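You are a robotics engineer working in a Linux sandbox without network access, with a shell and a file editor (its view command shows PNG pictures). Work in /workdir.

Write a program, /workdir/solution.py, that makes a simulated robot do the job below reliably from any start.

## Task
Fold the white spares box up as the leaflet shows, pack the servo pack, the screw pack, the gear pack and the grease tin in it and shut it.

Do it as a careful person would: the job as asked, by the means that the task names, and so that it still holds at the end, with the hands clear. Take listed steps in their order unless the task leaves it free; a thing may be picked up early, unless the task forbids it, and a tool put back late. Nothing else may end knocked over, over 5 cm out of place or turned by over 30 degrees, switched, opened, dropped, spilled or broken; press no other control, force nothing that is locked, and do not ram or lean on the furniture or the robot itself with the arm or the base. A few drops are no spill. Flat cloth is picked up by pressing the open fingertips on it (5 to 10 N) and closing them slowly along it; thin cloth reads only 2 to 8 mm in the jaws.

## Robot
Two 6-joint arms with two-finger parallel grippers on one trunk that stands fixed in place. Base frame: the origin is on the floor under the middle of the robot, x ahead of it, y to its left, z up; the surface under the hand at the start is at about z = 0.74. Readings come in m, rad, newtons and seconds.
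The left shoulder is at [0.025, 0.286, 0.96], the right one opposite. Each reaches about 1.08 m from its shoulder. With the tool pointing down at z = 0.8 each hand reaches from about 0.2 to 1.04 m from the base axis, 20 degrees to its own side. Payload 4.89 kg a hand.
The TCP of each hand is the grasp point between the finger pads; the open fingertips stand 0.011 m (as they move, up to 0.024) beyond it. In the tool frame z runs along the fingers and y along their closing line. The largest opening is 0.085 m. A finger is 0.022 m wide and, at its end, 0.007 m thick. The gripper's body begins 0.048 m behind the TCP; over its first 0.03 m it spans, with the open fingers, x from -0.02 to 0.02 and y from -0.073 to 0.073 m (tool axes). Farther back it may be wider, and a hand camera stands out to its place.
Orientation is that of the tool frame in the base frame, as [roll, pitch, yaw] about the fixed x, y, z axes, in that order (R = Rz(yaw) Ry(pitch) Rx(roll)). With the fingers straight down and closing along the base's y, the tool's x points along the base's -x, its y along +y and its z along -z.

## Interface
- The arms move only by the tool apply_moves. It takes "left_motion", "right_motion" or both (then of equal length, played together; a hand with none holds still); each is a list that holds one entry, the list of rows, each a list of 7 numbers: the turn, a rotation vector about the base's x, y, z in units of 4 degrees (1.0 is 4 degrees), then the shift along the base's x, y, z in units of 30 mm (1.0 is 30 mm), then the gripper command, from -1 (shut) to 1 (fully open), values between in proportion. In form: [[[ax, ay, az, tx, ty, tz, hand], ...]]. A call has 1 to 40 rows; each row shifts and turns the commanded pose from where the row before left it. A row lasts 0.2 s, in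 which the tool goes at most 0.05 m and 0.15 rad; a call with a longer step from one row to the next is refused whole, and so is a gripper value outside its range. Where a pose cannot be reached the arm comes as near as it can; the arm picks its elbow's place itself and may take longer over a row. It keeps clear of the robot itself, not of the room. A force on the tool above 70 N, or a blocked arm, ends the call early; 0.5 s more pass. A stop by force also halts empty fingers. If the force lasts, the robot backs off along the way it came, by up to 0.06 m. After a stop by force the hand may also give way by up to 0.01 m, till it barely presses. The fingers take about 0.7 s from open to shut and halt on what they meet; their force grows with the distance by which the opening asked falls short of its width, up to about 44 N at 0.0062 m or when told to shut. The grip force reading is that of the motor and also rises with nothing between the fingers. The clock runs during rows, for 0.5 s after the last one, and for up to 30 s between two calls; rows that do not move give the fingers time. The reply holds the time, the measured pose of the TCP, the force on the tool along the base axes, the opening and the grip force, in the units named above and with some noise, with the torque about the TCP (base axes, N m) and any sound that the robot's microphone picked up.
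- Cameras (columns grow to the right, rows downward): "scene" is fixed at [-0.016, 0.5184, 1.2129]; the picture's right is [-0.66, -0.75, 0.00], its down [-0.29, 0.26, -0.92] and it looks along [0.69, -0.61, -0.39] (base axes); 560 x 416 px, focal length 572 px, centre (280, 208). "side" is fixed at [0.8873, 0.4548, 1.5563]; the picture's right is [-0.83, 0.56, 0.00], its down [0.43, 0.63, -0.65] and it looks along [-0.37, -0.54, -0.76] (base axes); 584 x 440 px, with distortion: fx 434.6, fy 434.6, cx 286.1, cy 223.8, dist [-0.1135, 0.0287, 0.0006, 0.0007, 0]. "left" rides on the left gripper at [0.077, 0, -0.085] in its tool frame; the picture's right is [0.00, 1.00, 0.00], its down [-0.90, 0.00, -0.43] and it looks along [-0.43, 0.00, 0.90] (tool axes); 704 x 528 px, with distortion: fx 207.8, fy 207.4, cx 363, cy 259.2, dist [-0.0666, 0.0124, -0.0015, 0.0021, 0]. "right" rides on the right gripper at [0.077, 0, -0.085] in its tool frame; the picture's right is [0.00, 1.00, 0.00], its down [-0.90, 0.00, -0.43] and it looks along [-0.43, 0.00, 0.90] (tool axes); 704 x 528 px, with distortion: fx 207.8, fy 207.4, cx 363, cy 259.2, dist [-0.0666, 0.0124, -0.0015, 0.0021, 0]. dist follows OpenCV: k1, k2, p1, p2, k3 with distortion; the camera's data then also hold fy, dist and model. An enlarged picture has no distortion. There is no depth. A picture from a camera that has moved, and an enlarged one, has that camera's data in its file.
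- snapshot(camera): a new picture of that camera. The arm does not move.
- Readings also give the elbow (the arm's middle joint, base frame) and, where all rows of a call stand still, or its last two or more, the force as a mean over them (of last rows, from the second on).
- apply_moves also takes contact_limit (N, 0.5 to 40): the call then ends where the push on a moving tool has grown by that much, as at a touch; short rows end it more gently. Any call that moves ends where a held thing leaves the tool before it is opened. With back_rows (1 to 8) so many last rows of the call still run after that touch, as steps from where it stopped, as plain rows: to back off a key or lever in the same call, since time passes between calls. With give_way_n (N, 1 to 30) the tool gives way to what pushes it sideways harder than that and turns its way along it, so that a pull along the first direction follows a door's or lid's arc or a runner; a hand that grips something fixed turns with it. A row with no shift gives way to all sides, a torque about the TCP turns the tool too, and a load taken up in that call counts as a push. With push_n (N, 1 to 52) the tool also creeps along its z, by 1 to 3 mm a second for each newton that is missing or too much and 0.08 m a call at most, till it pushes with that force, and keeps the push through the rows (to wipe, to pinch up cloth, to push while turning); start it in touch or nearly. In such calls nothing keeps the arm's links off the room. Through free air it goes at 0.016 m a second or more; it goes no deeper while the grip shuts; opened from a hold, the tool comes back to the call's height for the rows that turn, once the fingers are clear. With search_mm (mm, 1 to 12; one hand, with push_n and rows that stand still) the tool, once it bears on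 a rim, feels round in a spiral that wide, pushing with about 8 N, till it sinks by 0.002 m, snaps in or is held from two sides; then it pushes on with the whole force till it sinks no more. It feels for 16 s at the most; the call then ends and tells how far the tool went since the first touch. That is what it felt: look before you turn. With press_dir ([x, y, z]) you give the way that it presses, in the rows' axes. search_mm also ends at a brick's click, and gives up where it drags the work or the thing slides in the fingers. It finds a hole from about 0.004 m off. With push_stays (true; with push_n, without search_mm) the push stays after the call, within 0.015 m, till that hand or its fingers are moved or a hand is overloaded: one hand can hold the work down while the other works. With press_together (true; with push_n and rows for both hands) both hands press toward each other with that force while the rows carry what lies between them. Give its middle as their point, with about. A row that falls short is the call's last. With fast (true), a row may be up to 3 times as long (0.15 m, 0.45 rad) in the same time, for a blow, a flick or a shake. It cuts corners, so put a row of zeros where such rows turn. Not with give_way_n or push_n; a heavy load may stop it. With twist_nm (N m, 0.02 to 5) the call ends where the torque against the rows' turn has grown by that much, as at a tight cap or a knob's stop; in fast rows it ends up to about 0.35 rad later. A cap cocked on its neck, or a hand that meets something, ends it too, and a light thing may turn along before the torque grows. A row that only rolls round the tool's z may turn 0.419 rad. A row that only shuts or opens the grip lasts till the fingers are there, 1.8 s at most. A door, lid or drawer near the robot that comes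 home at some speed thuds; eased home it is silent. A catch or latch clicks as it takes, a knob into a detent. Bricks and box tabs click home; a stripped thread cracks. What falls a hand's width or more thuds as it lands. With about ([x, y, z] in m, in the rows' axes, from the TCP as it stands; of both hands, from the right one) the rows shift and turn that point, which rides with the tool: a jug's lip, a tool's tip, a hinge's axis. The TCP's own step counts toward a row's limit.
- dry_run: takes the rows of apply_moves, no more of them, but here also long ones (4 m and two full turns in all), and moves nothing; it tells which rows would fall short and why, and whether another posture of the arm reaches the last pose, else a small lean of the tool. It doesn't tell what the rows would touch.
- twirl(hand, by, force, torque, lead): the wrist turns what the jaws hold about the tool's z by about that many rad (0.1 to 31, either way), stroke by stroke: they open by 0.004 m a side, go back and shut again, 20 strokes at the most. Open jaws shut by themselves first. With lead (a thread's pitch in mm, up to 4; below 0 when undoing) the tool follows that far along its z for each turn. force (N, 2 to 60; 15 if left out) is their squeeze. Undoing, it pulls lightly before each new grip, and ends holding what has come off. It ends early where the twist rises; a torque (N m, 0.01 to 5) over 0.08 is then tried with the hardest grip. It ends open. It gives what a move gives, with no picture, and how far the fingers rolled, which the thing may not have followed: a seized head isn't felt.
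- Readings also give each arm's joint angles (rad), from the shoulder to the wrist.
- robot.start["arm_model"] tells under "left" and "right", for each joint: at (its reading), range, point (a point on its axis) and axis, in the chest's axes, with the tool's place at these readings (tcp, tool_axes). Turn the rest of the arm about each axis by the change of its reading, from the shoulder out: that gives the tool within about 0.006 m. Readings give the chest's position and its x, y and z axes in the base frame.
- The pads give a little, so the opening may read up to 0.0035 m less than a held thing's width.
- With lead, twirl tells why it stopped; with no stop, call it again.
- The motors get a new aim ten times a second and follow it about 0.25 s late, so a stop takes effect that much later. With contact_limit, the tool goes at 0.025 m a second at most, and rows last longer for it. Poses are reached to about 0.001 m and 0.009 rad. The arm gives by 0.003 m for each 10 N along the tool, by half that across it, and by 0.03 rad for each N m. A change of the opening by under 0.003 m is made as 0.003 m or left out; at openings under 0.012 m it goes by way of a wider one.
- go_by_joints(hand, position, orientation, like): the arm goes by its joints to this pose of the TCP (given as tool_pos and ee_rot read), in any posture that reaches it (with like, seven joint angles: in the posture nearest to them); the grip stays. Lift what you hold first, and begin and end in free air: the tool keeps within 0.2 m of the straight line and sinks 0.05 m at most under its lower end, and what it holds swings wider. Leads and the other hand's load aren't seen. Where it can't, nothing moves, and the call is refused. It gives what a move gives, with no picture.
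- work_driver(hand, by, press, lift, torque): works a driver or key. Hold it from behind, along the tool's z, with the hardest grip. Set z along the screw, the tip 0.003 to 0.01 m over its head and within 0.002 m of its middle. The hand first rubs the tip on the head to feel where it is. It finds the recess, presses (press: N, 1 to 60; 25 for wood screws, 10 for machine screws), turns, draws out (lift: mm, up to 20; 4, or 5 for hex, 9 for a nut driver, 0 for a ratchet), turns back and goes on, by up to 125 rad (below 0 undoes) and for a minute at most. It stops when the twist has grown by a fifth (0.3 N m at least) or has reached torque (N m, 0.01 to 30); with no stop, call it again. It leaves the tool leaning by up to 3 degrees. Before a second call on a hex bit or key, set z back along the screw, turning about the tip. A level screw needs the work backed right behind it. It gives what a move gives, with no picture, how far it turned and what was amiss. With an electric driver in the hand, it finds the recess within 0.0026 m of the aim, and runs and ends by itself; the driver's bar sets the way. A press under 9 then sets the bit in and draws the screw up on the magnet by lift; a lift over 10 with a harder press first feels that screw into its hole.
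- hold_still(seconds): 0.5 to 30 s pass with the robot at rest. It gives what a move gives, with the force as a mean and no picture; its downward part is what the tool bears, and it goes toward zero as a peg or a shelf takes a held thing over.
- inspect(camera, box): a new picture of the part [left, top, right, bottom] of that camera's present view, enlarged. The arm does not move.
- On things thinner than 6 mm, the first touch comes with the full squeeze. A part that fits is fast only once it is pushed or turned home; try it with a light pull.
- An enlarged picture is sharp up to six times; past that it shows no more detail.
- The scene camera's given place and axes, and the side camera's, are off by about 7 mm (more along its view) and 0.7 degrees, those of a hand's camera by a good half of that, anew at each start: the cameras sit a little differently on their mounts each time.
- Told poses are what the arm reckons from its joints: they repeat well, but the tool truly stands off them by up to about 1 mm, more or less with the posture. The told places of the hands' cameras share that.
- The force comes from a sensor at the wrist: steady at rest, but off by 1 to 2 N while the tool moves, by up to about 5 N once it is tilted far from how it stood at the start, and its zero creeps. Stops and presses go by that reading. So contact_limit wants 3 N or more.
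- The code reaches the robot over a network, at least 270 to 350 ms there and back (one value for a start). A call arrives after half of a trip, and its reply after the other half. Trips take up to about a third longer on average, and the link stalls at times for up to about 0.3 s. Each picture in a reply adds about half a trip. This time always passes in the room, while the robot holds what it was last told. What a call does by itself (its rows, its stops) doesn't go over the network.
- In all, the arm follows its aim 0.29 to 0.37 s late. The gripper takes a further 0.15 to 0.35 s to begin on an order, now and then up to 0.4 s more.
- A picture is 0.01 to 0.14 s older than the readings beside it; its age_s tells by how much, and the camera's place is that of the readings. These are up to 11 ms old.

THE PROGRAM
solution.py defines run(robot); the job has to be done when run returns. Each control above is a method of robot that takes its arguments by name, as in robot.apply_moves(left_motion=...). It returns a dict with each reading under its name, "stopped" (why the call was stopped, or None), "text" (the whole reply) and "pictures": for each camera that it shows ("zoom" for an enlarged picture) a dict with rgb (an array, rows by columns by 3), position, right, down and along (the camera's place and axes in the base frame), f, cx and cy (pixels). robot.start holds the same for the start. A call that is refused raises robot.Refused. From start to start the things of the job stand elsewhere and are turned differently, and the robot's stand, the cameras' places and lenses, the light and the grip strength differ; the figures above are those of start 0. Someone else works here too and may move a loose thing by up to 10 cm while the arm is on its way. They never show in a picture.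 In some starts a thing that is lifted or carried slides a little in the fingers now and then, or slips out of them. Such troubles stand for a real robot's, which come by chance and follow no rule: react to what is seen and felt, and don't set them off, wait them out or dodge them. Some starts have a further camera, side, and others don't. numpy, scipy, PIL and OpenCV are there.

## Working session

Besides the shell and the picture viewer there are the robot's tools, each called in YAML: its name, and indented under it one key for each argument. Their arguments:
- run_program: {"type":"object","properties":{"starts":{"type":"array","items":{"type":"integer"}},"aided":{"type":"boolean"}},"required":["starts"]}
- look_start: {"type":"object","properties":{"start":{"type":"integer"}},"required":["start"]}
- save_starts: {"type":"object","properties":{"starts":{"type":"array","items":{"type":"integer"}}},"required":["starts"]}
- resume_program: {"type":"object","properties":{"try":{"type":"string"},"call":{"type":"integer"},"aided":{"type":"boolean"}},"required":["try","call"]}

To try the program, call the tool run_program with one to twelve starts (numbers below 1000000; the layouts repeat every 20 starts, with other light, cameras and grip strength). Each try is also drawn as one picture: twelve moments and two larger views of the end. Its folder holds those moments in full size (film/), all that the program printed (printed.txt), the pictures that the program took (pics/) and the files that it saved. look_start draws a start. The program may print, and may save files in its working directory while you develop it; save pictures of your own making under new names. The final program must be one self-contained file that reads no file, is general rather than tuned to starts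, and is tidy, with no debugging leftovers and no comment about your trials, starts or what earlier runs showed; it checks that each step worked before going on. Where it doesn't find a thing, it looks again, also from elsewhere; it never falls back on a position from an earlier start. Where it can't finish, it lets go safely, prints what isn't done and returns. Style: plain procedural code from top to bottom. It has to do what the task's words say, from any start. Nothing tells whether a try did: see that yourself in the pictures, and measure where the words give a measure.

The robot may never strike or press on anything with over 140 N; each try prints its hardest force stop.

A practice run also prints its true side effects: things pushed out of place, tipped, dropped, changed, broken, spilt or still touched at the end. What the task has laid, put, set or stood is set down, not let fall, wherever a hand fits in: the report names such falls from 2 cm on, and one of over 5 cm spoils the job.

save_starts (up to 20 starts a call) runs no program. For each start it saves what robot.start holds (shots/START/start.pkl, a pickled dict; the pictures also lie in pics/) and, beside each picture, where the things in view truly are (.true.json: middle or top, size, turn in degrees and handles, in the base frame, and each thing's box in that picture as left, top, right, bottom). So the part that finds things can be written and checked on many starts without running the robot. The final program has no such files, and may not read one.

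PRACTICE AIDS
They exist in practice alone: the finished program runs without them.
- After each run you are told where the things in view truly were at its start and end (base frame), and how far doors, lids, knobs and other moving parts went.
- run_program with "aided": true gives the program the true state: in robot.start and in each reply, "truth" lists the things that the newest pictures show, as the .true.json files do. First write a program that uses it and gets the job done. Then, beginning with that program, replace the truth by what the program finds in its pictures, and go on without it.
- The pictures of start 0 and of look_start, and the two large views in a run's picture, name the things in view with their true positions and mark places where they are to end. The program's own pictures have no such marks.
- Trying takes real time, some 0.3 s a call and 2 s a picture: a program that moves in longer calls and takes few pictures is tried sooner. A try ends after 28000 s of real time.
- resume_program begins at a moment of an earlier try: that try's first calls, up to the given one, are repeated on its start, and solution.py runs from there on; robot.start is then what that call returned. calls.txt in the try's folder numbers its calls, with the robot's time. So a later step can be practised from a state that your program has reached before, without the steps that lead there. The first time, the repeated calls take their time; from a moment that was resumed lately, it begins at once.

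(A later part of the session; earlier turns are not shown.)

View /workdir/m.png

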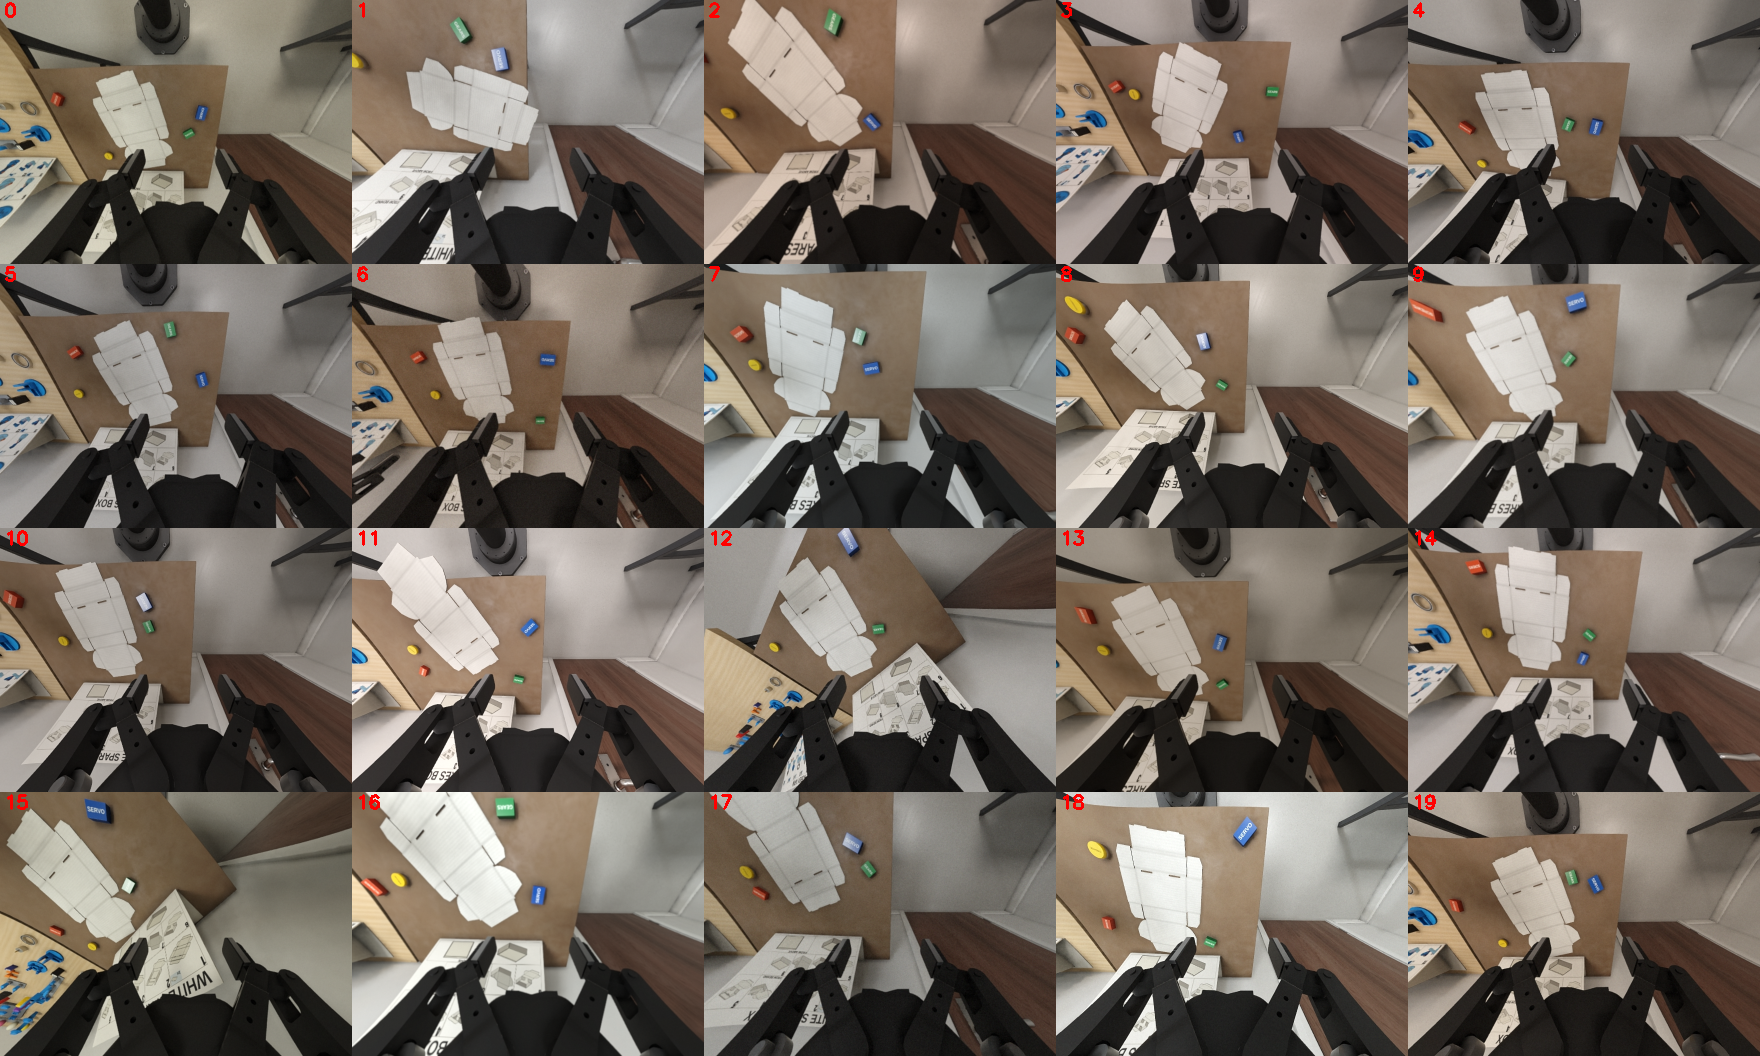

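```bash
cd /workdir; ls; ls dev; wc -l dev/*.py; cat dev/lib.py
```

```text
__pycache__
dev
m.png
m_left.png
m_scene.png
mk.sh
mo.py
mont.py
peek.py
pics
rect.py
runs
shots
solution.py
start0
t.py
top.py
close_ok.py
e1.py
lib.py
steps.py
   22 dev/close_ok.py
   22 dev/e1.py
  146 dev/lib.py
  246 dev/steps.py
  436 total
import numpy as np, cv2, json, re
from scipy.spatial.transform import Rotation as Rot, Slerp
np.set_printoptions(precision=4, suppress=True, linewidth=200)
S = {}
def init(robot):
    S['robot']=robot; S['r']=robot.start; S['truth']={}
    if 'left_tool_pos' not in robot.start: S['r']=robot.hold_still(seconds=0.5)
    S['cmd']={h:meas(h) for h in ('left','right')}
    S['grip']={h:float(np.clip(S['r'][h+'_finger_gap']/0.0425-1,-1,1)) for h in ('left','right')}
    note(robot.start)
    for h,c in globals().get('PRESSED',{}).items(): S['cmd'][h]=(S['cmd'][h][0]-[0,0,c/1000],S['cmd'][h][1])
    if 'white spares box' not in S['truth']: note(robot.snapshot(camera='scene'))
def note(r):
    S['n']=S.get('n',-1)+1
    if 'left_tool_pos' in r: S['r']=r
    for t in r.get('truth',[]) or []: S['truth'][t['name'].replace('white spares box ','')]=t
    return r
def meas(h):
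    r=S['r']; return np.array(r[h+'_tool_pos']), Rot.from_euler('xyz',r[h+'_ee_rot'])
def set_box(c,yaw):
    S['c']=np.array([c[0],c[1],0.74]); S['B']=Rot.from_euler('z',yaw,degrees=True)
def box_truth():
    T=S['truth']; t=T['white spares box']; A=[(0,0)]; Q=[t['centre'][:2]]
    for k,p in {'left side':(-81.5,0),'right side':(81.5,0),'front wall':(0,-61.5),'back wall':(0,61.5)}.items():
        if k in T: A.append(p); Q.append(T[k]['pivot'][:2])
    if 'inside' in T: A.append((0,1.5)); Q.append(T['inside']['top'][:2])
    A=np.array(A)/1000; Q=np.array(Q); best=None
    for y in np.arange(t['yaw']-.5,t['yaw']+.51,.05):
        c,s=cs(y); d=Q-A@np.array([[c,s],[-s,c]]); e=d.var(0).sum()+(y-t['yaw'])**2*2e-7
        if best is None or e<best[0]: best=(e,d.mean(0),y)
    set_box(best[1],best[2])
def W(p): return S['c']+S['B'].apply(np.array(p,float)/1000)
def Bx(p): return S['B'].inv().apply(np.array(p)-S['c'])*1000
def ori(cam, lean=0, lean_az=None):
    """fingers down, camera toward azimuth cam (box frame); the wrist leans by lean degrees toward azimuth lean_az"""
    a=np.radians(cam); x=np.array([np.cos(a),np.sin(a),0]); z=np.array([0,0,-1.])
    R=Rot.from_matrix(np.column_stack([x,np.cross(z,x),z]))
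    b=np.radians(cam if lean_az is None else lean_az)
    return S['B']*Rot.from_rotvec(np.radians(lean)*np.array([-np.sin(b),np.cos(b),0]))*R
def reach(gap):
    y=37-(85.4-gap)/2
    return 11+np.sqrt(57.5**2-y*y)-44
def tip(p,R,gap=0,off=(0,0,0)):
    """pose with the tool point (off from the middle of the fingertips' ends, mm) at box point p"""
    return W(p)-R.apply((np.array(off,float)+[0,0,reach(gap)])/1000), R, gap/42.5-1
def tip_now(h,off=(0,0,0)):
    p,R=meas(h); return Bx(p+R.apply((np.array(off,float)+[0,0,reach(S['r'][h+'_finger_gap']*1000)])/1000))
def between(paths,step,rstep):
    """the hands' poses row by row"""
    out={h:[] for h in paths}; cur={h:hold(h) for h in paths}
    for i in range(max(len(v) for v in paths.values())):
        new={h:v[min(i,len(v)-1)] for h,v in paths.items()}
        d={h:(new[h][0]-cur[h][0],(new[h][1]*cur[h][1].inv()).as_rotvec()) for h in paths}
        k=max(1,*(int(np.ceil(max(np.linalg.norm(a)/step,np.linalg.norm(w)/rstep))) for a,w in d.values()))
        for h,(a,w) in d.items():
            out[h]+=[(cur[h][0]+a*j/k,Rot.from_rotvec(w*j/k)*cur[h][1],new[h][2]) for j in range(1,k+1)]
        cur=new
    return out
def play(poses,**kw):
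    rows={}
    for h,v in poses.items():
        rows[h+'_motion']=[[[float(x) for x in np.r_[np.degrees((R*R0.inv()).as_rotvec())/4,(p-p0)/0.03,np.clip(g,-1,1)]] for (p0,R0,_),(p,R,g) in zip([hold(h)]+v,v)]]
    r=note(S['robot'].apply_moves(**rows,**kw))
    for h,v in poses.items(): S['cmd'][h]=v[-1][:2]; S['grip'][h]=v[-1][2]
    if r['stopped']:
        for h in ('left','right'): S['cmd'][h]=meas(h)
    elif 'push_n' in kw or 'give_way_n' in kw:
        for h in poses: S['cmd'][h]=meas(h)
    extra=[l for l in r['text'].split('\n') if not l.startswith(('left_','right_','chest','time_s','left joints','right joints','truth','stopped in','stops so far'))]
    if extra: print('  >>',' | '.join(extra)[:300])
    return r
def move(left=None,right=None,step=0.04,rstep=0.12,say=True,**kw):
    paths={h:(v if isinstance(v,list) else [v]) for h,v in (('left',left),('right',right)) if v is not None}
    todo=between(paths,step,rstep); rest={h:[hold(h)] for h in ('left','right') if h not in paths}
    while True:
        r=play({h:v[:40] for h,v in todo.items()},**kw); done=40
        if 'out of reach' in r['text']: raise RuntimeError('out of reach')
        if r['stopped']:
            if 'held thing' not in r['stopped']:
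                if 'contact_limit' in kw: break
                raise RuntimeError(r['stopped'])
            done=int(re.search(r'row (\d+)',r['stopped']).group(1))-1; print('  (held thing left, row %d)'%(done+1))
            for h in todo: S['grip'][h]=todo[h][done][2]
            todo=between({**rest,**{h:v[done:] for h,v in todo.items()}},step,rstep); continue
        todo={h:v[done:] for h,v in todo.items()}
        if not next(iter(todo.values())): break
    for h in paths if say else ():
        p,R=meas(h); e=S['B'].inv().apply(p-S['cmd'][h][0])*1000
        print(f"  t={r['time_s']} {h[0]} tip",tip_now(h).round(1),'err',e.round(1),'rot %.1f'%np.degrees((R*S['cmd'][h][1].inv()).magnitude()),'F',S['B'].inv().apply(r[h+'_force']).round(1),'gap %.1f'%(1000*r[h+'_finger_gap']),(r['stopped'] or '')[:75])
    return r
def angles(tag=''):
    T=S['truth']; b=T['white spares box']
    print('#%d'%S.get('n',0),tag,'box',b['centre'][:2],b['yaw'],b.get('tilt'),' '.join('%s=%.0f'%(''.join(w[0] for w in k.split()) if k not in('lid','lid flap') else k.split()[-1],t['now']) for k,t in sorted(T.items()) if 'now' in t))
def snap(cam='side',tag=''):
    S['truth']={k:v for k,v in S['truth'].items() if k=='white spares box'}
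    r=note(S['robot'].snapshot(camera=cam)); angles(tag); return r
def project(pic,P):
    d=np.atleast_2d(P)-pic['position']; x=d@pic['right']/(d@pic['along']); y=d@pic['down']/(d@pic['along'])
    if 'dist' in pic:
        k1,k2,p1,p2,k3=pic['dist']; r2=x*x+y*y; k=1+k1*r2+k2*r2*r2+k3*r2**3
        x,y=x*k+2*p1*x*y+p2*(r2+2*x*x), y*k+p1*(r2+2*y*y)+2*p2*x*y
    return np.c_[pic['cx']+pic['f']*x,pic['cy']+pic.get('fy',pic['f'])*y]
def zoom(cam,p=(0,0,30),half=150,tag=''):
    S.setdefault('cams',{})
    if cam not in S['cams']:
        S['cams'][cam]=S['robot'].start['pictures'][cam] if cam in S['robot'].start.get('pictures',{}) else S['robot'].snapshot(camera=cam)['pictures'][cam]
    pic=S['cams'][cam]; P=W(p); u,v=project(pic,P)[0]; s=half/1000*pic['f']/np.linalg.norm(P-pic['position'])
    h,w=pic['rgb'].shape[:2]
    S['truth']={k:v for k,v in S['truth'].items() if k=='white spares box'}
    r=note(S['robot'].inspect(camera=cam,box=[int(max(0,u-s)),int(max(0,v-.75*s)),int(min(w,u+s)),int(min(h,v+.75*s))])); angles(tag); return r

def hold(h): return S['cmd'][h]+(S['grip'][h],)
def cs(a): return np.cos(np.radians(a)), np.sin(np.radians(a))
def force(h): return S['B'].inv().apply(S['r'][h+'_force'])
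def lift_edge(h,hinge,out,L,top=46,bite=4.0,z0=-1.5,da=4,flip=False):
    """hinge: (x,y) mm; out: azimuth pointing from the hinge to the free edge"""
    R=ori(out-180*flip); u=np.array([*cs(out),0]); H=np.array([*hinge,0.]); off=(11 if flip else -11,0,0)
    def at(r,z): return tip(H+u*r+[0,0,z],R,off=off)
    move(**{h:[at(L+6,70),at(L+6,8),at(L+6,8)]},say=False); f0=force(h); S['cmd'][h]=meas(h)
    move(**{h:[at(L+5,z0),at(L-4,z0),at(L-4,z0)]},step=0.003,say=False)
    e=(tip_now(h,off)-H)@u-L; f=force(h)-f0
    move(**{h:[at(e+L*cs(a)[0]-bite,z0+(L+1)*cs(a)[1]) for a in np.arange(0,top+1,da)]},say=False)
    print('   edge off %.1f'%e,'felt',f.round(1),'end',(force(h)-f0).round(1))
def push_at(hinge,out,L,a,r=35,flip=False):
    R=ori(out-180*flip); u=np.array([*cs(out),0]); H=np.array([*hinge,0.]); c,s=cs(a); off=(11 if flip else -11,0,0)
    if a<=90: return tip(H+u*(L*c+1.5*s)+[0,0,min(r-3,max(3,L*s-10))],R,off=off)
    return tip(H+u*(r*c+1.5*s)+[0,0,1.5+r*s-1.5*c],R,off=off)
def unit(v): v=np.array(v,float); return v/np.linalg.norm(v)
def ori_up(up,cam):
    """wrist in the direction up from the fingertips, camera toward azimuth cam"""
    z=-unit(up); x=np.array([*cs(cam),0]); x=unit(x-z*(x@z))
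    return S['B']*Rot.from_matrix(np.column_stack([x,np.cross(z,x),z]))
def touch(P,m,R):
    """shut fingertips just touching, at P, a face whose outward normal is m"""
    mt=R.inv().apply(S['B'].apply(m))
    return tip(np.array(P)+np.array(m)*(11*abs(mt[0])+7*abs(mt[1])),R)
def close_up(h,p,half,tag=''):
    S.setdefault('cams',{})[h]=note(S['robot'].snapshot(camera=h))['pictures'][h]
    return zoom(h,p,half,tag)
def slack(h,pose):
    """mm left before the elbow is straight, wrist-2 angle, wrist-3 angle"""
    s=1 if h=='left' else -1; p,R=pose[:2]; x,_,z=R.as_matrix().T
    w=p-0.242*z-[0.06,0.42*s,0.96]; a=np.arctan2(w[1],w[0])+s*np.arcsin(0.134/np.hypot(*w[:2]))
    e=np.array([np.cos(a),np.sin(a),0]); n=np.array([-e[1],e[0],0]); r=unit(np.cross(z,n))
    q=w-0.1*r
    return 817-1000*np.hypot(q@e,q[2]), np.degrees(np.arccos(z@n)), np.degrees(np.arctan2(np.cross(-r,x)@z,-r@x))
```

```bash
cd /workdir; cat dev/steps.py
```

```text
HAND={-1:'left',1:'right'}
def bear(h,pose,depth=11):
    """from just over the card, press straight down without dragging"""
    f0=np.array(S['r'][h+'_force']); p,R,g=pose
    out=unit((p-[0.06,0.42 if h=='left' else -0.42,0])*[1,1,0])
    p=p-out*0.22*depth/1000-[0,0,depth/1000]
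    r=move(**{h:[pose,(p,R,g)]},step=0.004,say=False); f=np.array(r[h+'_force'])-f0
    print('   bear',f.round(1),'radial %.1f'%(f@out),'slid',(meas(h)[0]-pose[0]).round(4)*1000)
    r=move(**{h:(p+f*[1,1,0]*0.00018,R,g)},say=False); print('   then',(np.array(r[h+'_force'])-f0).round(1))
    S['held_'+h]=pose
def press(s,x=40,y=0,lean=25,az=None):
    h=HAND[s]; R=ori((90-90*s) if az is None else az,lean)
    move(**{h:[tip([s*x,y,110],R,off=(11,0,0)),tip([s*x,y,7],R,off=(11,0,0))]},say=False)
    bear(h,tip([s*x,y,3],R,off=(11,0,0)))
def park(s,out=150,z=130,y=0):
    h=HAND[s]
    if S.get('held_'+h): move(**{h:up(S.pop('held_'+h),2)},step=0.004,say=False)
    p,R=S['cmd'][h]; q=tip_now(h)
    move(**{h:[(p+[0,0,max(0,(100-q[2])/1000)],R,S['grip'][h]),tip([s*out,y,z],ori(90-90*s))]},say=False); sync(h)
def side_at(s,a,r=38,lean=20,off=1.5):
    c,sn=cs(a); P=np.array([s*(81.5+r*c),0,1.5+r*sn])+off*np.array([s*sn,0,-c])
    return tip(P,ori(90-90*s,lean),off=(-11,0,0))
def side(s,top=110):
    h=HAND[s]; out=90-90*s; H=(s*81.5,0)
    lift_edge(h,H,out,51.3,top=52)
    at=lambda a: push_at(H,out,51.3,a)
    move(**{h:[tip([s*150,0,40],ori(out)),tip([s*150,0,6],ori(out))]+[at(a) for a in range(15,top,6)]+[at(top)]*2},say=False)
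    move(**{h:[at(90),tip([s*135,0,60],ori(out)),tip([s*135,0,100],ori(out))]},say=False)
def set_sides():
    def go(A,say=True,off=1.5): move(left=[side_at(-1,a,off=off) for a in A],right=[side_at(1,a,off=off) for a in A],say=say)
    go([50],False,20); go(list(range(60,140,8))+[140]*2,False); S['robot'].hold_still(seconds=25); S['n']+=1
    go([145,150,154,158,158,158]); zoom('scene',tag='held')
    go(list(range(150,60,-10))+[60],False)
    move(left=up(side_at(-1,60),80),right=up(side_at(1,60),80),say=False); zoom('scene',tag='free')
def ear_at(s,e,a,off=1.5,sa=88,hs=12,r=40,lean=16):
    up=np.array([s*cs(sa)[0],0,cs(sa)[1]]); n=np.array([-s*cs(sa)[1],0,cs(sa)[0]]); y=np.array([0,e,0.])
    c,sn=cs(a); m=sn*y-c*n
    P=np.array([s*81.5,e*58.8,1.5])+hs*up+r*(c*y+sn*n)+off*m
    return touch(P,m,ori_up(up*cs(lean)[0]+m*cs(lean)[1],90-90*s))
def up(pose,dz): return (pose[0]+[0,0,dz/1000],)+tuple(pose[1:])
def ear(s,e,top=135,look=False):
    h=HAND[s]
    move(**{h:[up(ear_at(s,e,-20,14),70),ear_at(s,e,-20,12)]},say=False)
    if look:
        for a0,a1 in ((-20,20),(20,50),(50,90),(90,top)):
            move(**{h:[ear_at(s,e,a) for a in range(a0,a1+1,5)]}); zoom('scene',tag=str(a1))
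    else:
        move(**{h:[ear_at(s,e,a) for a in range(-20,top+1,5)]+[ear_at(s,e,top)]*5},say=False)
    move(**{h:[ear_at(s,e,a) for a in range(top,top//2,-15)]+[ear_at(s,e,top/2,6),up(ear_at(s,e,top/2,6),70)]},say=False)
def walls():
    park(-1); press(1); side(-1); park(1); press(-1); side(1); park(-1); set_sides()
def ears():
    press(-1); ear(1,1,155,True); zoom('scene',tag='ear'); ear(1,-1,155); park(1); park(-1); press(1); ear(-1,1,155); ear(-1,-1,155); park(-1); park(1,z=160); zoom('scene',tag='ears')
def press_back(s,x=0,y=28,lean=25):
    h=HAND[s]; R=ori(90-90*s,lean,90)
    move(**{h:[tip([x,y,110],R),tip([x,y,10],R)]},say=False)
    bear(h,tip([x,y,6],R))
def jaws(s,x,p1,p2):
    """the inner tip edges of the two fingers at the (y,z) points p1 (outer) and p2 (inner)"""
    d=np.array(p2,float)-p1; gap=np.linalg.norm(d); lean=np.degrees(np.arctan2(d[1],d[0]))
    return tip([x,*(np.array(p1)+d/2)],ori(90-90*s,lean,-90),gap)
def front(s,x=0):
    h=HAND[s]
    lift_edge(h,(x,-116),-90,52,top=64,bite=3.5,z0=-1.2)
    R=ori(90-90*s)
    at=lambda y,z,g,R=R: tip([x,y+g/2,z],R,g)
    move(**{h:[tip([x,-185,55],ori(-90)),at(-185,70,70),at(-172,8,70)]},say=False)
    move(**{h:[at(-160,12,70),at(-145,25,70),at(-130,32,60),at(-117.5,33,40)]},step=0.006)
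    move(**{h:[at(-117.5,33,g) for g in (32,24,16,10,4)]+[at(-116,33,0)]*3})
    zoom('scene',(0,-60,30),tag='pinched')
    arc=lambda a: tip(np.array([x,-61.5-51.5*cs(a)[0]-6*cs(60+a/3)[0],27.8+51.5*cs(a)[1]+6*cs(60+a/3)[1]-min(4,a/8)]),R,0)
    move(**{h:[arc(a) for a in range(0,91,5)]+[arc(90)]*5}); zoom('scene',(0,-60,30),tag='90')
    move(**{h:[arc(70),arc(55),arc(55)[:2]+(0,),arc(55)[:2]+(0,),up(arc(55)[:2]+(0,),50)]},step=0.01,say=False)
    zoom('scene',(0,-60,30),tag='free')
def roll_at(s,x,a,rho=30):
    """a: the inner wall's turn from upright"""
    c,sn=cs(a); y=-61.5+6*cs(min(a,90))[1]+rho*sn-1.5*c; z=53+6*cs(min(a,90))[0]+rho*c+1.5*sn
    lean=min(40,0.75*(180-a))
    return jaws(s,x,(-63.5,z-(y+63.5)*np.tan(np.radians(lean))),(y,z))
def roll(s,x=0):
    h=HAND[s]
    at=lambda y,z: jaws(s,x,(y-44,z-38),(y,z))
    move(**{h:[at(-150,130),at(-150,65),at(-115,55)]},say=False)
    move(**{h:[at(-95,58),at(-68,64)]},step=0.005); zoom('scene',(0,-60,30),tag='a')
    move(**{h:[at(-45,65),at(-21,63)]},step=0.005); zoom('scene',(0,-60,30),tag='b')
    for a0,a1 in ((85,110),(110,140),(140,165),(165,180)):
        move(**{h:[roll_at(s,x,a) for a in range(a0,a1+1,5)]}); zoom('scene',(0,-60,30),tag=str(a1))

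def hold_ears(s,y=58,sa=73):
    h=HAND[s]; R=ori(90,8)
    def at(a,dz=0,r=51.5,hs=43.5):
        c,sn=cs(a); x=81.5+hs*c-r*sn; z=1.5+hs*sn+r*c
        return tip([0,y,z+dz],R,min(85,2*(x-3.5)))
    mid=ori(90-90*s)
    move(**{h:[tip([s*100,y,140],mid,85),at(sa,50),at(sa,6)]},say=False)
    move(**{h:[at(sa,0)]},step=0.003)
    move(**{h:[at(sa,-3)]},step=0.003); zoom('scene',(0,50,30),tag='touch')
    move(**{h:[at(a,-3) for a in np.arange(sa,91,1.)]}); zoom('scene',(0,50,30),tag='closed')
    move(**{h:[at(90,-8)]},step=0.003); zoom('scene',(0,50,30),tag='pressed')

def grip_side(s,y=15,z=28):
    h=HAND[s]; R=ori(-90)
    move(**{h:[tip([s*81.5,y,110],R,56),tip([s*81.5,y,110],R,56),tip([s*81.5,y,z],R,56)]},say=False)
    move(**{h:[tip([s*81.5,y,z],R,g) for g in (44,32,20,10,0,0,0)]})

def square_sides(top=93):
    def go(A,say=False,off=1.5): move(left=[side_at(-1,a,off=off,lean=10) for a in A],right=[side_at(1,a,off=off,lean=10) for a in A],say=say)
    move(left=up(side_at(-1,70,off=10,lean=10),70),right=up(side_at(1,70,off=10,lean=10),70),say=False)
    go([70],off=10); go(list(range(74,top,3))+[top]*5,True); zoom('scene',tag='squared')
    go([80,70]); move(left=up(side_at(-1,70,lean=10),80),right=up(side_at(1,70,lean=10),80),say=False); zoom('scene',tag='free')
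def over_at(s,a,x=48,rho=40):
    c,sn=cs(a); m=np.array([0,-c,sn]); R=ori(90-90*s,12)
    return touch(np.array([s*x,-58.5+rho*sn,54+rho*c])+1.5*m,m,R)
def fold_over(s,top=140):
    h=HAND[s]; R=ori(90-90*s,12); x=48*s
    move(**{h:[tip([x,-150,120],R),tip([x,-150,75],R)]},say=False)
    move(**{h:[tip([x,-90,78],R),over_at(s,30)]},step=0.006); zoom('scene',(0,-60,30),tag='30')
    for a0,a1 in ((30,70),(70,100),(100,120),(120,top)):
        move(**{h:[over_at(s,a) for a in range(a0,a1+1,5)]}); zoom('scene',(0,-60,30),tag=str(a1))
def click(s,x=35,z=22):
    h=HAND[s]; R=ori(90-90*s)
    at=lambda y,g,z=z: tip([s*x,y+g/2,z],R,g)
    move(**{h:[at(-85,72,110),at(-85,72,110),at(-85,72)]},say=False); zoom('scene',(0,-60,30),tag='astride')
    move(**{h:[at(-63.5,48)]},step=0.002); zoom('scene',(0,-60,30),tag='stop')
    for G in (range(45,25,-3),range(24,14,-3),(12,9,6,3,0,0)):
        move(**{h:[tip([s*x,-63.3+max(g,9)/2,z],R,g) for g in G for _ in (0,1)]}); zoom('scene',(0,-60,30),tag='gap %d'%G[-1])
    move(**{h:[tip([s*x,-58.5,z],R,g) for g in (10,20,30,30)]}); zoom('scene',(0,-60,30),tag='open')

def sync(*hs):
    for h in hs: S['cmd'][h]=meas(h)
def pivots():
    for k,t in S['truth'].items():
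        if 'pivot' in t and 'lid' in k: print('   ',k,Bx(t['pivot']).round(1))
def seat(s,x=0):
    h=HAND[s]; R=ori(90-90*s)
    move(**{h:[tip([x,-58,100],R),tip([x,-58,62],R)]},say=False); sync(h)
    move(**{h:tip([x,-58,57],R)},say=False); bear(h,tip([x,-58,55],R),10); print(S['r']['text'][:300]); zoom('scene',(0,-60,30),tag='seating')
def crease_at(h,H,out,a,r,lean,off=1.5):
    c,sn=cs(a); u=np.array([*cs(out),0]); P=np.array([*H,1.5])+u*(r*c+off*sn)+[0,0,r*sn-off*c]
    return tip(P,ori(out,lean),off=(-11,0,0))
def wing(s,top=170):
    h=HAND[s]; out=90-90*s; H=(s*76.6,183); L=43.7
    lift_edge(h,H,out,L,top=52)
    at=lambda a: push_at(H,out,L,a,30)
    on=lambda a: crease_at(h,H,out,a,33,min(10,max(0,a-90)/2,178-a))
    move(**{h:[tip([s*137,183,40],ori(out)),tip([s*137,183,6],ori(out))]+[at(a) for a in range(15,90,6)]+[on(a) for a in range(96,top,6)]+[on(top)]*6},say=True)
    zoom('scene',(0,180,20),tag='wing held'); pivots()
    move(**{h:[on(a) for a in range(top,80,-15)]+[tip([s*105,183,40],ori(out)),tip([s*105,183,100],ori(out))]},say=False)
def flap(s,top=100,x=30):
    h=HAND[s]; H=(s*x,226); L=42; R=ori(-90)
    lift_edge(h,H,90,L,top=52,flip=True)
    at=lambda a: push_at(H,90,L,a,30,flip=True)
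    move(**{h:[tip([s*x,285,40],R),tip([s*x,285,6],R)]+[at(a) for a in range(15,top,6)]+[at(top)]*3},say=True)
    zoom('scene',(0,180,20),tag='flap held'); pivots()
    move(**{h:[at(80),tip([s*x,270,40],R),tip([s*x,270,100],R)]},say=False)

def hold_front(s,x=35,z=25):
    h=HAND[s]; R=ori(90-90*s); at=lambda z,g: tip([s*x,-58.5,z],R,g)
    move(**{h:[at(100,30),at(100,30),at(70,30)]},say=False); sync(h)
    move(**{h:[at(z,30)]+[at(z,9)[:2]+(-1,)]*3})
    return at(z,9)[:2]+(-1,)
def let_go_front(s):
    h=HAND[s]; p,R,g=hold(h)
    move(**{h:[(p,R,-0.3)]*3+[up((p,R,-0.3),70)]},say=False)
def swung(pose,a,H=(0,61.5,1.5)):
    Q=Rot.from_rotvec(S['B'].apply([-np.radians(a),0,0])); c=W(H)
    return c+Q.apply(pose[0]-c),Q*pose[1],pose[2]
def rock(s,top=50):
    h=HAND[s]; p=hold(h)
    move(**{h:[swung(p,a) for a in range(0,top+1,5)]+[swung(p,top)]*3}); zoom('scene',(0,100,50),200,tag='rocked')
    move(**{h:[swung(p,a) for a in range(top,-1,-5)]}); zoom('scene',(0,100,50),200,tag='down')
def chain(b,t,f,v,rho=0):
    """a point on the lid (v from its hinge) or flap (rho) and the outer normal there"""
    d=lambda a: np.array([0,*cs(a)])
    P=np.array([0,61.5,1.5])+51.5*d(b)+v*d(b+t)+rho*d(b+t+f); m=d(b+t+f*(rho>0)-90)
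    return P+1.5*m,m
def lid_at(s,b,t,x=30,v=100):
    P,m=chain(b,t,0,v)
    return touch(P+[s*x,0,0],m if b+t>90 else np.array([0,1.,0]),ori(90-90*s))
def raise_lid(s,top=35):
    h=HAND[s]; first=tip([s*30,255,45],ori(90-90*s))
    move(**{h:[up(first,100),first]},say=False)
    move(**{h:[lid_at(s,b,0) for b in range(20,61,5)]}); zoom('scene',(0,100,50),200,tag='60')
    move(**{h:[lid_at(s,b,0) for b in range(60,91,5)]}); zoom('scene',(0,100,50),200,tag='90')
    move(**{h:[lid_at(s,90,t) for t in range(0,top+1,5)]}); zoom('scene',(0,100,50),200,tag='lid')
    move(**{h:[lid_at(s,90,t) for t in range(top,0,-10)]+[lid_at(s,b,10) for b in range(80,39,-10)]+[up(lid_at(s,40,10),110)]}); zoom('scene',(0,100,50),200,tag='free')
ITEMS={'servo pack':(-1,52,20,(-27,-24)),'screw pack':(1,46,17,(-28,24)),'gear pack':(-1,42,17,(33,-24)),'grease tin':(1,39,17,(33,24))}
def pack(name):
    s,L,H,(x,y)=ITEMS[name]; h=HAND[s]; t=S['things'][name]; P=Bx(t['centre'])
    yaw=t['yaw']-S['B'].as_euler('xyz',degrees=True)[2]
    cam=-90+((yaw+90)%180-90 if name!='grease tin' else 0); R=ori(cam)
    at=lambda z,g: tip([P[0],P[1],z],R,g)
    move(**{h:[at(130,L+24),at(40,L+24)]},say=False); sync(h); f0=force(h)
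    move(**{h:[at(7,L+24)]+[at(7,L)[:2]+((L-8)/42.5-1,)]*4}); g=S['grip'][h]
    move(**{h:[at(40,L)[:2]+(g,)]*6}); print('   weight',(force(h)-f0).round(2))
    to=lambda z,w=L: tip([x,y,z],ori(-90),w)[:2]
    move(**{h:[at(110,L)[:2]+(g,),to(110)+(g,),to(70)+(g,)]},say=False); sync(h)
    move(**{h:[to(11)+(g,)]},step=0.01)
    move(**{h:[to(11)+((L+7)/42.5-1,)]*3+[to(110)+((L+7)/42.5-1,)]})
    move(**{h:[tip([s*170,-30,130],ori(-90),60)]},say=False)

def both(tag='',p=(0,40,60),half=170):
    zoom('side',p,half,tag); zoom('scene',p,half,tag)
def behind(y,z,lean,x=0):
    return tip([x,y,z],ori(0,lean,90),off=(0,7,0))
def before(y,z=45,lean=35,x=0):
    return tip([x,y,z],ori(180,lean,-90),off=(0,7,0))
def on_flap(t,f,dy=0,rho=26,off=0,b=90):
    P,m=chain(b,t,f,113,rho); lean=-15+35*(b+t+f-171)/92
    return tip(P+off*m+[0,dy,0],ori(180,lean,-90),off=(0,7,0))

def rock_side(s=-1,top=92):
    h=HAND[s]; R=ori(-90,32); at=lambda d,g: tip(np.array([s*81.5,-8,20])+d*np.array([0,-cs(32)[1],cs(32)[0]]),R,g)
    move(**{h:[up(at(55,30),60),at(55,30)]},say=False); sync(h)
    p=at(0,3)[:2]+(-1,)
    move(**{h:[at(0,30)]+[p]*4})
    move(**{h:[swung(p,a) for a in range(0,top+1,4)]+[swung(p,top)]*10}); both('rocked',(0,100,50),200)
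    move(**{h:[swung(p,a) for a in range(top,-1,-4)]+[at(0,30)]*3+[at(55,30),up(at(55,30),50)]}); both('down',(0,100,50),200)
def wedge(x,y,z,side,back):
    """right hand, its front lower edge at the point"""
    R=ori_up([np.tan(np.radians(side)),np.tan(np.radians(back)),1],0)
    return tip([x,y,z],R,off=(0,7,0))
def on_lid(t,v=22,dy=0,off=0):
    P,m=chain(90,t,0,v); return behind(P[1]+dy+off*m[1],P[2]+off*m[2],np.interp(t,[25,65],[35,12]))

def rock(s,top=88,pull=90):
    h=HAND[s]; p=hold(h)
    def at(a):
        q=swung(p,a); return (q[0]+S['B'].apply([0,-pull*a/top/1000,0.0005*min(a,1)]),)+q[1:]
    move(**{h:[at(a) for a in range(0,top+1,4)]+[at(top)]*8}); both('rocked',(0,30,50),250)
    move(**{h:[at(a) for a in range(top,-1,-4)]}); both('down',(0,100,50),200)
def on_lid(b,t,v,lean,dy=0,off=0):
    P,m=chain(b,t,0,v); return behind(P[1]+dy+off*m[1],P[2]+off*m[2],lean)
def at_corner(b,lap,lean,dy=0):
    P,m=chain(b,0,0,114); return behind(P[1]-lap*cs(lean)[1]+dy,P[2]-lap*cs(lean)[0],lean)
def on_flap(t,f,dy=0,rho=26,off=0,b=90):
    P,m=chain(b,t,f,113,rho); lean=np.interp(b+t+f,[170,265],[-15,12])
    return tip(P+(off-1)*m+[0,dy,0],ori(180,lean,-90),off=(0,7,0))
def on_flap(t,f,dy=0,rho=26,off=0,b=90):
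    P,m=chain(b,t,f,113,rho); lean=np.interp(b+t+f,[190,265],[2,12])
    return tip(P+(off-1)*m+[0,dy,0],ori_up([-0.15,-np.tan(np.radians(lean)),1],180),off=(0,7,0))
def before(y,z=45,lean=35,x=0):
    return tip([x,y,z],ori(-90,lean),off=(-11,0,0))
def on_flap(t,f,dy=0,rho=27,off=0,b=90):
    P,m=chain(b,t,f,113,rho); lean=np.interp(b+t+f,[190,265],[2,8])
    return tip(P+off*m+[0,dy,0],ori_up([-0.1,-np.tan(np.radians(lean)),1],-90),off=(-11,0,0))
```

```bash
cd /workdir; cat dev/close_ok.py; cat mk.sh; cat mo.py; cat rect.py; ls runs; nproc; free -g
```

```text
def run(robot):
    init(robot); snap('scene'); box_truth()
    move(left=[before(-80,110),before(-75,49)],right=[tip([170,-30,200],ori(0)),tip([150,215,200],ori(0)),behind(215,185,10),at_corner(38,22,15,dy=22)],say=False); sync('left','right')
    move(left=before(-62.5,46,36))
    move(right=[at_corner(b,np.interp(b,[38,76],[22,12]),np.interp(b,[38,76],[15,29])) for b in range(36,77,4)]+[on_lid(76,0,v,np.interp(v,[45,100],[38,31]),off=-1) for v in range(100,44,-11)]+[on_lid(b,0,45,38,off=-2) for b in range(76,91,2)])
    A=lambda t,off=-2.5: on_lid(90,t,45,np.interp(t,[0,60],[38,25]),off=off)
    move(right=[A(t) for t in range(0,58,3)]); both('57')
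    move(left=[before(-75,46,36),before(-130,60,30),before(-130,150,10),on_flap(55,48,off=30)]); both('over')
    move(left=[on_flap(55,48,off=10),on_flap(56,50),on_flap(58,56),on_flap(60,62),on_flap(62,70)],step=0.005); both('on flap')
    move(right=[A(57,12),behind(75,75,30),behind(72,46,30),behind(61,46,30)],step=0.01); both('behind')
    move(left=[on_flap(62+(f-70)/17,f) for f in range(70,104,3)]); both('flap')
    move(left=[on_flap(t,103-(t-64)/3) for t in range(64,77,1)]); both('in')
    move(left=up(hold('left'),-4),step=0.002)
    RA=ori(0,28,70); A=lambda y,z: tip([0,y,z],RA,off=(0,7,0))
    move(right=[behind(70,46,30),behind(70,80,30),A(8,90)],step=0.01)
    move(right=[A(8,72)],step=0.003); both('held')
    p,R,g=hold('left'); d=lambda y,z: (p+S['B'].apply([0,y/1000,z/1000]),R,g)
    move(left=[d(0,5),d(-4,8),d(-20,12),d(-30,50)],step=0.003); both('let go')
    move(right=[A(8,58)],step=0.002); both('58')
    move(left=[before(-44,90,0),before(-44,60,0)]); move(left=before(-44,52,0),step=0.002); both('flush')
    move(left=before(-70,130,0),right=A(30,130),step=0.01); both('free')
    robot.hold_still(seconds=30); both('free')
#!/bin/bash
cd /workdir; cat "$@" > solution.py; python3 -m py_compile solution.py
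import sys,glob,cv2,numpy as np
# mo.py run [cols] [width] [picture numbers...]
d=sorted(glob.glob('/workdir/runs/%03d*'%int(sys.argv[1])))[0] if sys.argv[1].isdigit() else sys.argv[1]
cols=int(sys.argv[2]) if len(sys.argv)>2 else 3; w=int(sys.argv[3]) if len(sys.argv)>3 else 480
fs=[f for f in sorted(glob.glob(d+'/pics/*.png')) if '/000_' not in f]
if len(sys.argv)>4:
    idx=[]
    for a in sys.argv[4:]:
        if ':' in a:
            idx+=list(range(len(fs)))[slice(*[int(x) if x else None for x in a.split(':')])]
        else: idx.append(int(a))
    fs=[fs[i] for i in idx]
ims=[]
for f in fs:
    im=cv2.imread(f); im=cv2.resize(im,(w,w*3//4),interpolation=cv2.INTER_AREA)
    g=np.percentile(im,99); im=np.clip(255*(im/g)**0.75,0,255).astype(np.uint8)
    cv2.putText(im,f.split('/')[-1][:-4],(4,16),0,.5,(0,0,255),1); ims.append(im)
while len(ims)%cols: ims.append(ims[0]*0)
cv2.imwrite('/workdir/m.png',np.vstack([np.hstack(ims[i:i+cols]) for i in range(0,len(ims),cols)])); print(len(fs))
import sys,glob,json,cv2,numpy as np
exec(open('/workdir/dev/lib.py').read())
def load(f):
    p=json.load(open(f[:-4]+'.json')); p={k:(np.array(v) if isinstance(v,list) else v) for k,v in p.items()}; p['rgb']=cv2.imread(f); return p
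def rectify(p,x0,x1,y0,y1,z,k):
    X,Y=np.meshgrid(np.arange(x0,x1,1/k),np.arange(y1,y0,-1/k))
    P=S['c']+S['B'].apply(np.c_[X.ravel(),Y.ravel(),np.full(X.size,z)]/1000)
    uv=project(p,P).astype(np.float32).reshape(*X.shape,2)
    return cv2.remap(p['rgb'],uv[...,0],uv[...,1],cv2.INTER_CUBIC)
if __name__=='__main__':
    set_box([0.5965,0.05],-87.4)
    fs=sorted(glob.glob('/workdir/runs/009*/pics/*zoom.png'))[:3]
    k=3.2;ims=[]
    for f,(y0,y1) in zip(fs[::-1],((110,285),(-20,130),(-190,0))):
        im=rectify(load(f),-150,150,y0,y1,3,k)
        for x in range(-140,141,20):
            cv2.line(im,(int((x+150)*k),0),(int((x+150)*k),8),(0,0,255),1); cv2.putText(im,str(x),(int((x+150)*k)-12,20),0,.35,(0,0,255),1)
        for y in range(-200,300,10):
            if y0<y<y1: cv2.line(im,(0,int((y1-y)*k)),(12,int((y1-y)*k)),(0,0,255),1); cv2.putText(im,str(y),(14,int((y1-y)*k)+4),0,.35,(0,0,255),1)
        ims.append(im)
    cv2.imwrite('/workdir/m.png',np.vstack(ims))
002_start13
003_start6
004_start4
005_start4
006_start4
007_start4
008_start4
009_start4
010_start4
011_start4
012_start4
013_start4
014_start4
015_start4
016_start4
017_start4
018_start4
019_start4
020_start4
021_start4
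022_start4
023_start4
024_start4
025_start4
026_start4
027_start4
028_start4
029_start4
030_start4
031_start4
032_start4
033_start4
034_start4
035_start4
036_start4
2
               total        used        free      shared  buff/cache   available
Mem:               3           0           3           0           0           3
Swap:              0           0           0
```

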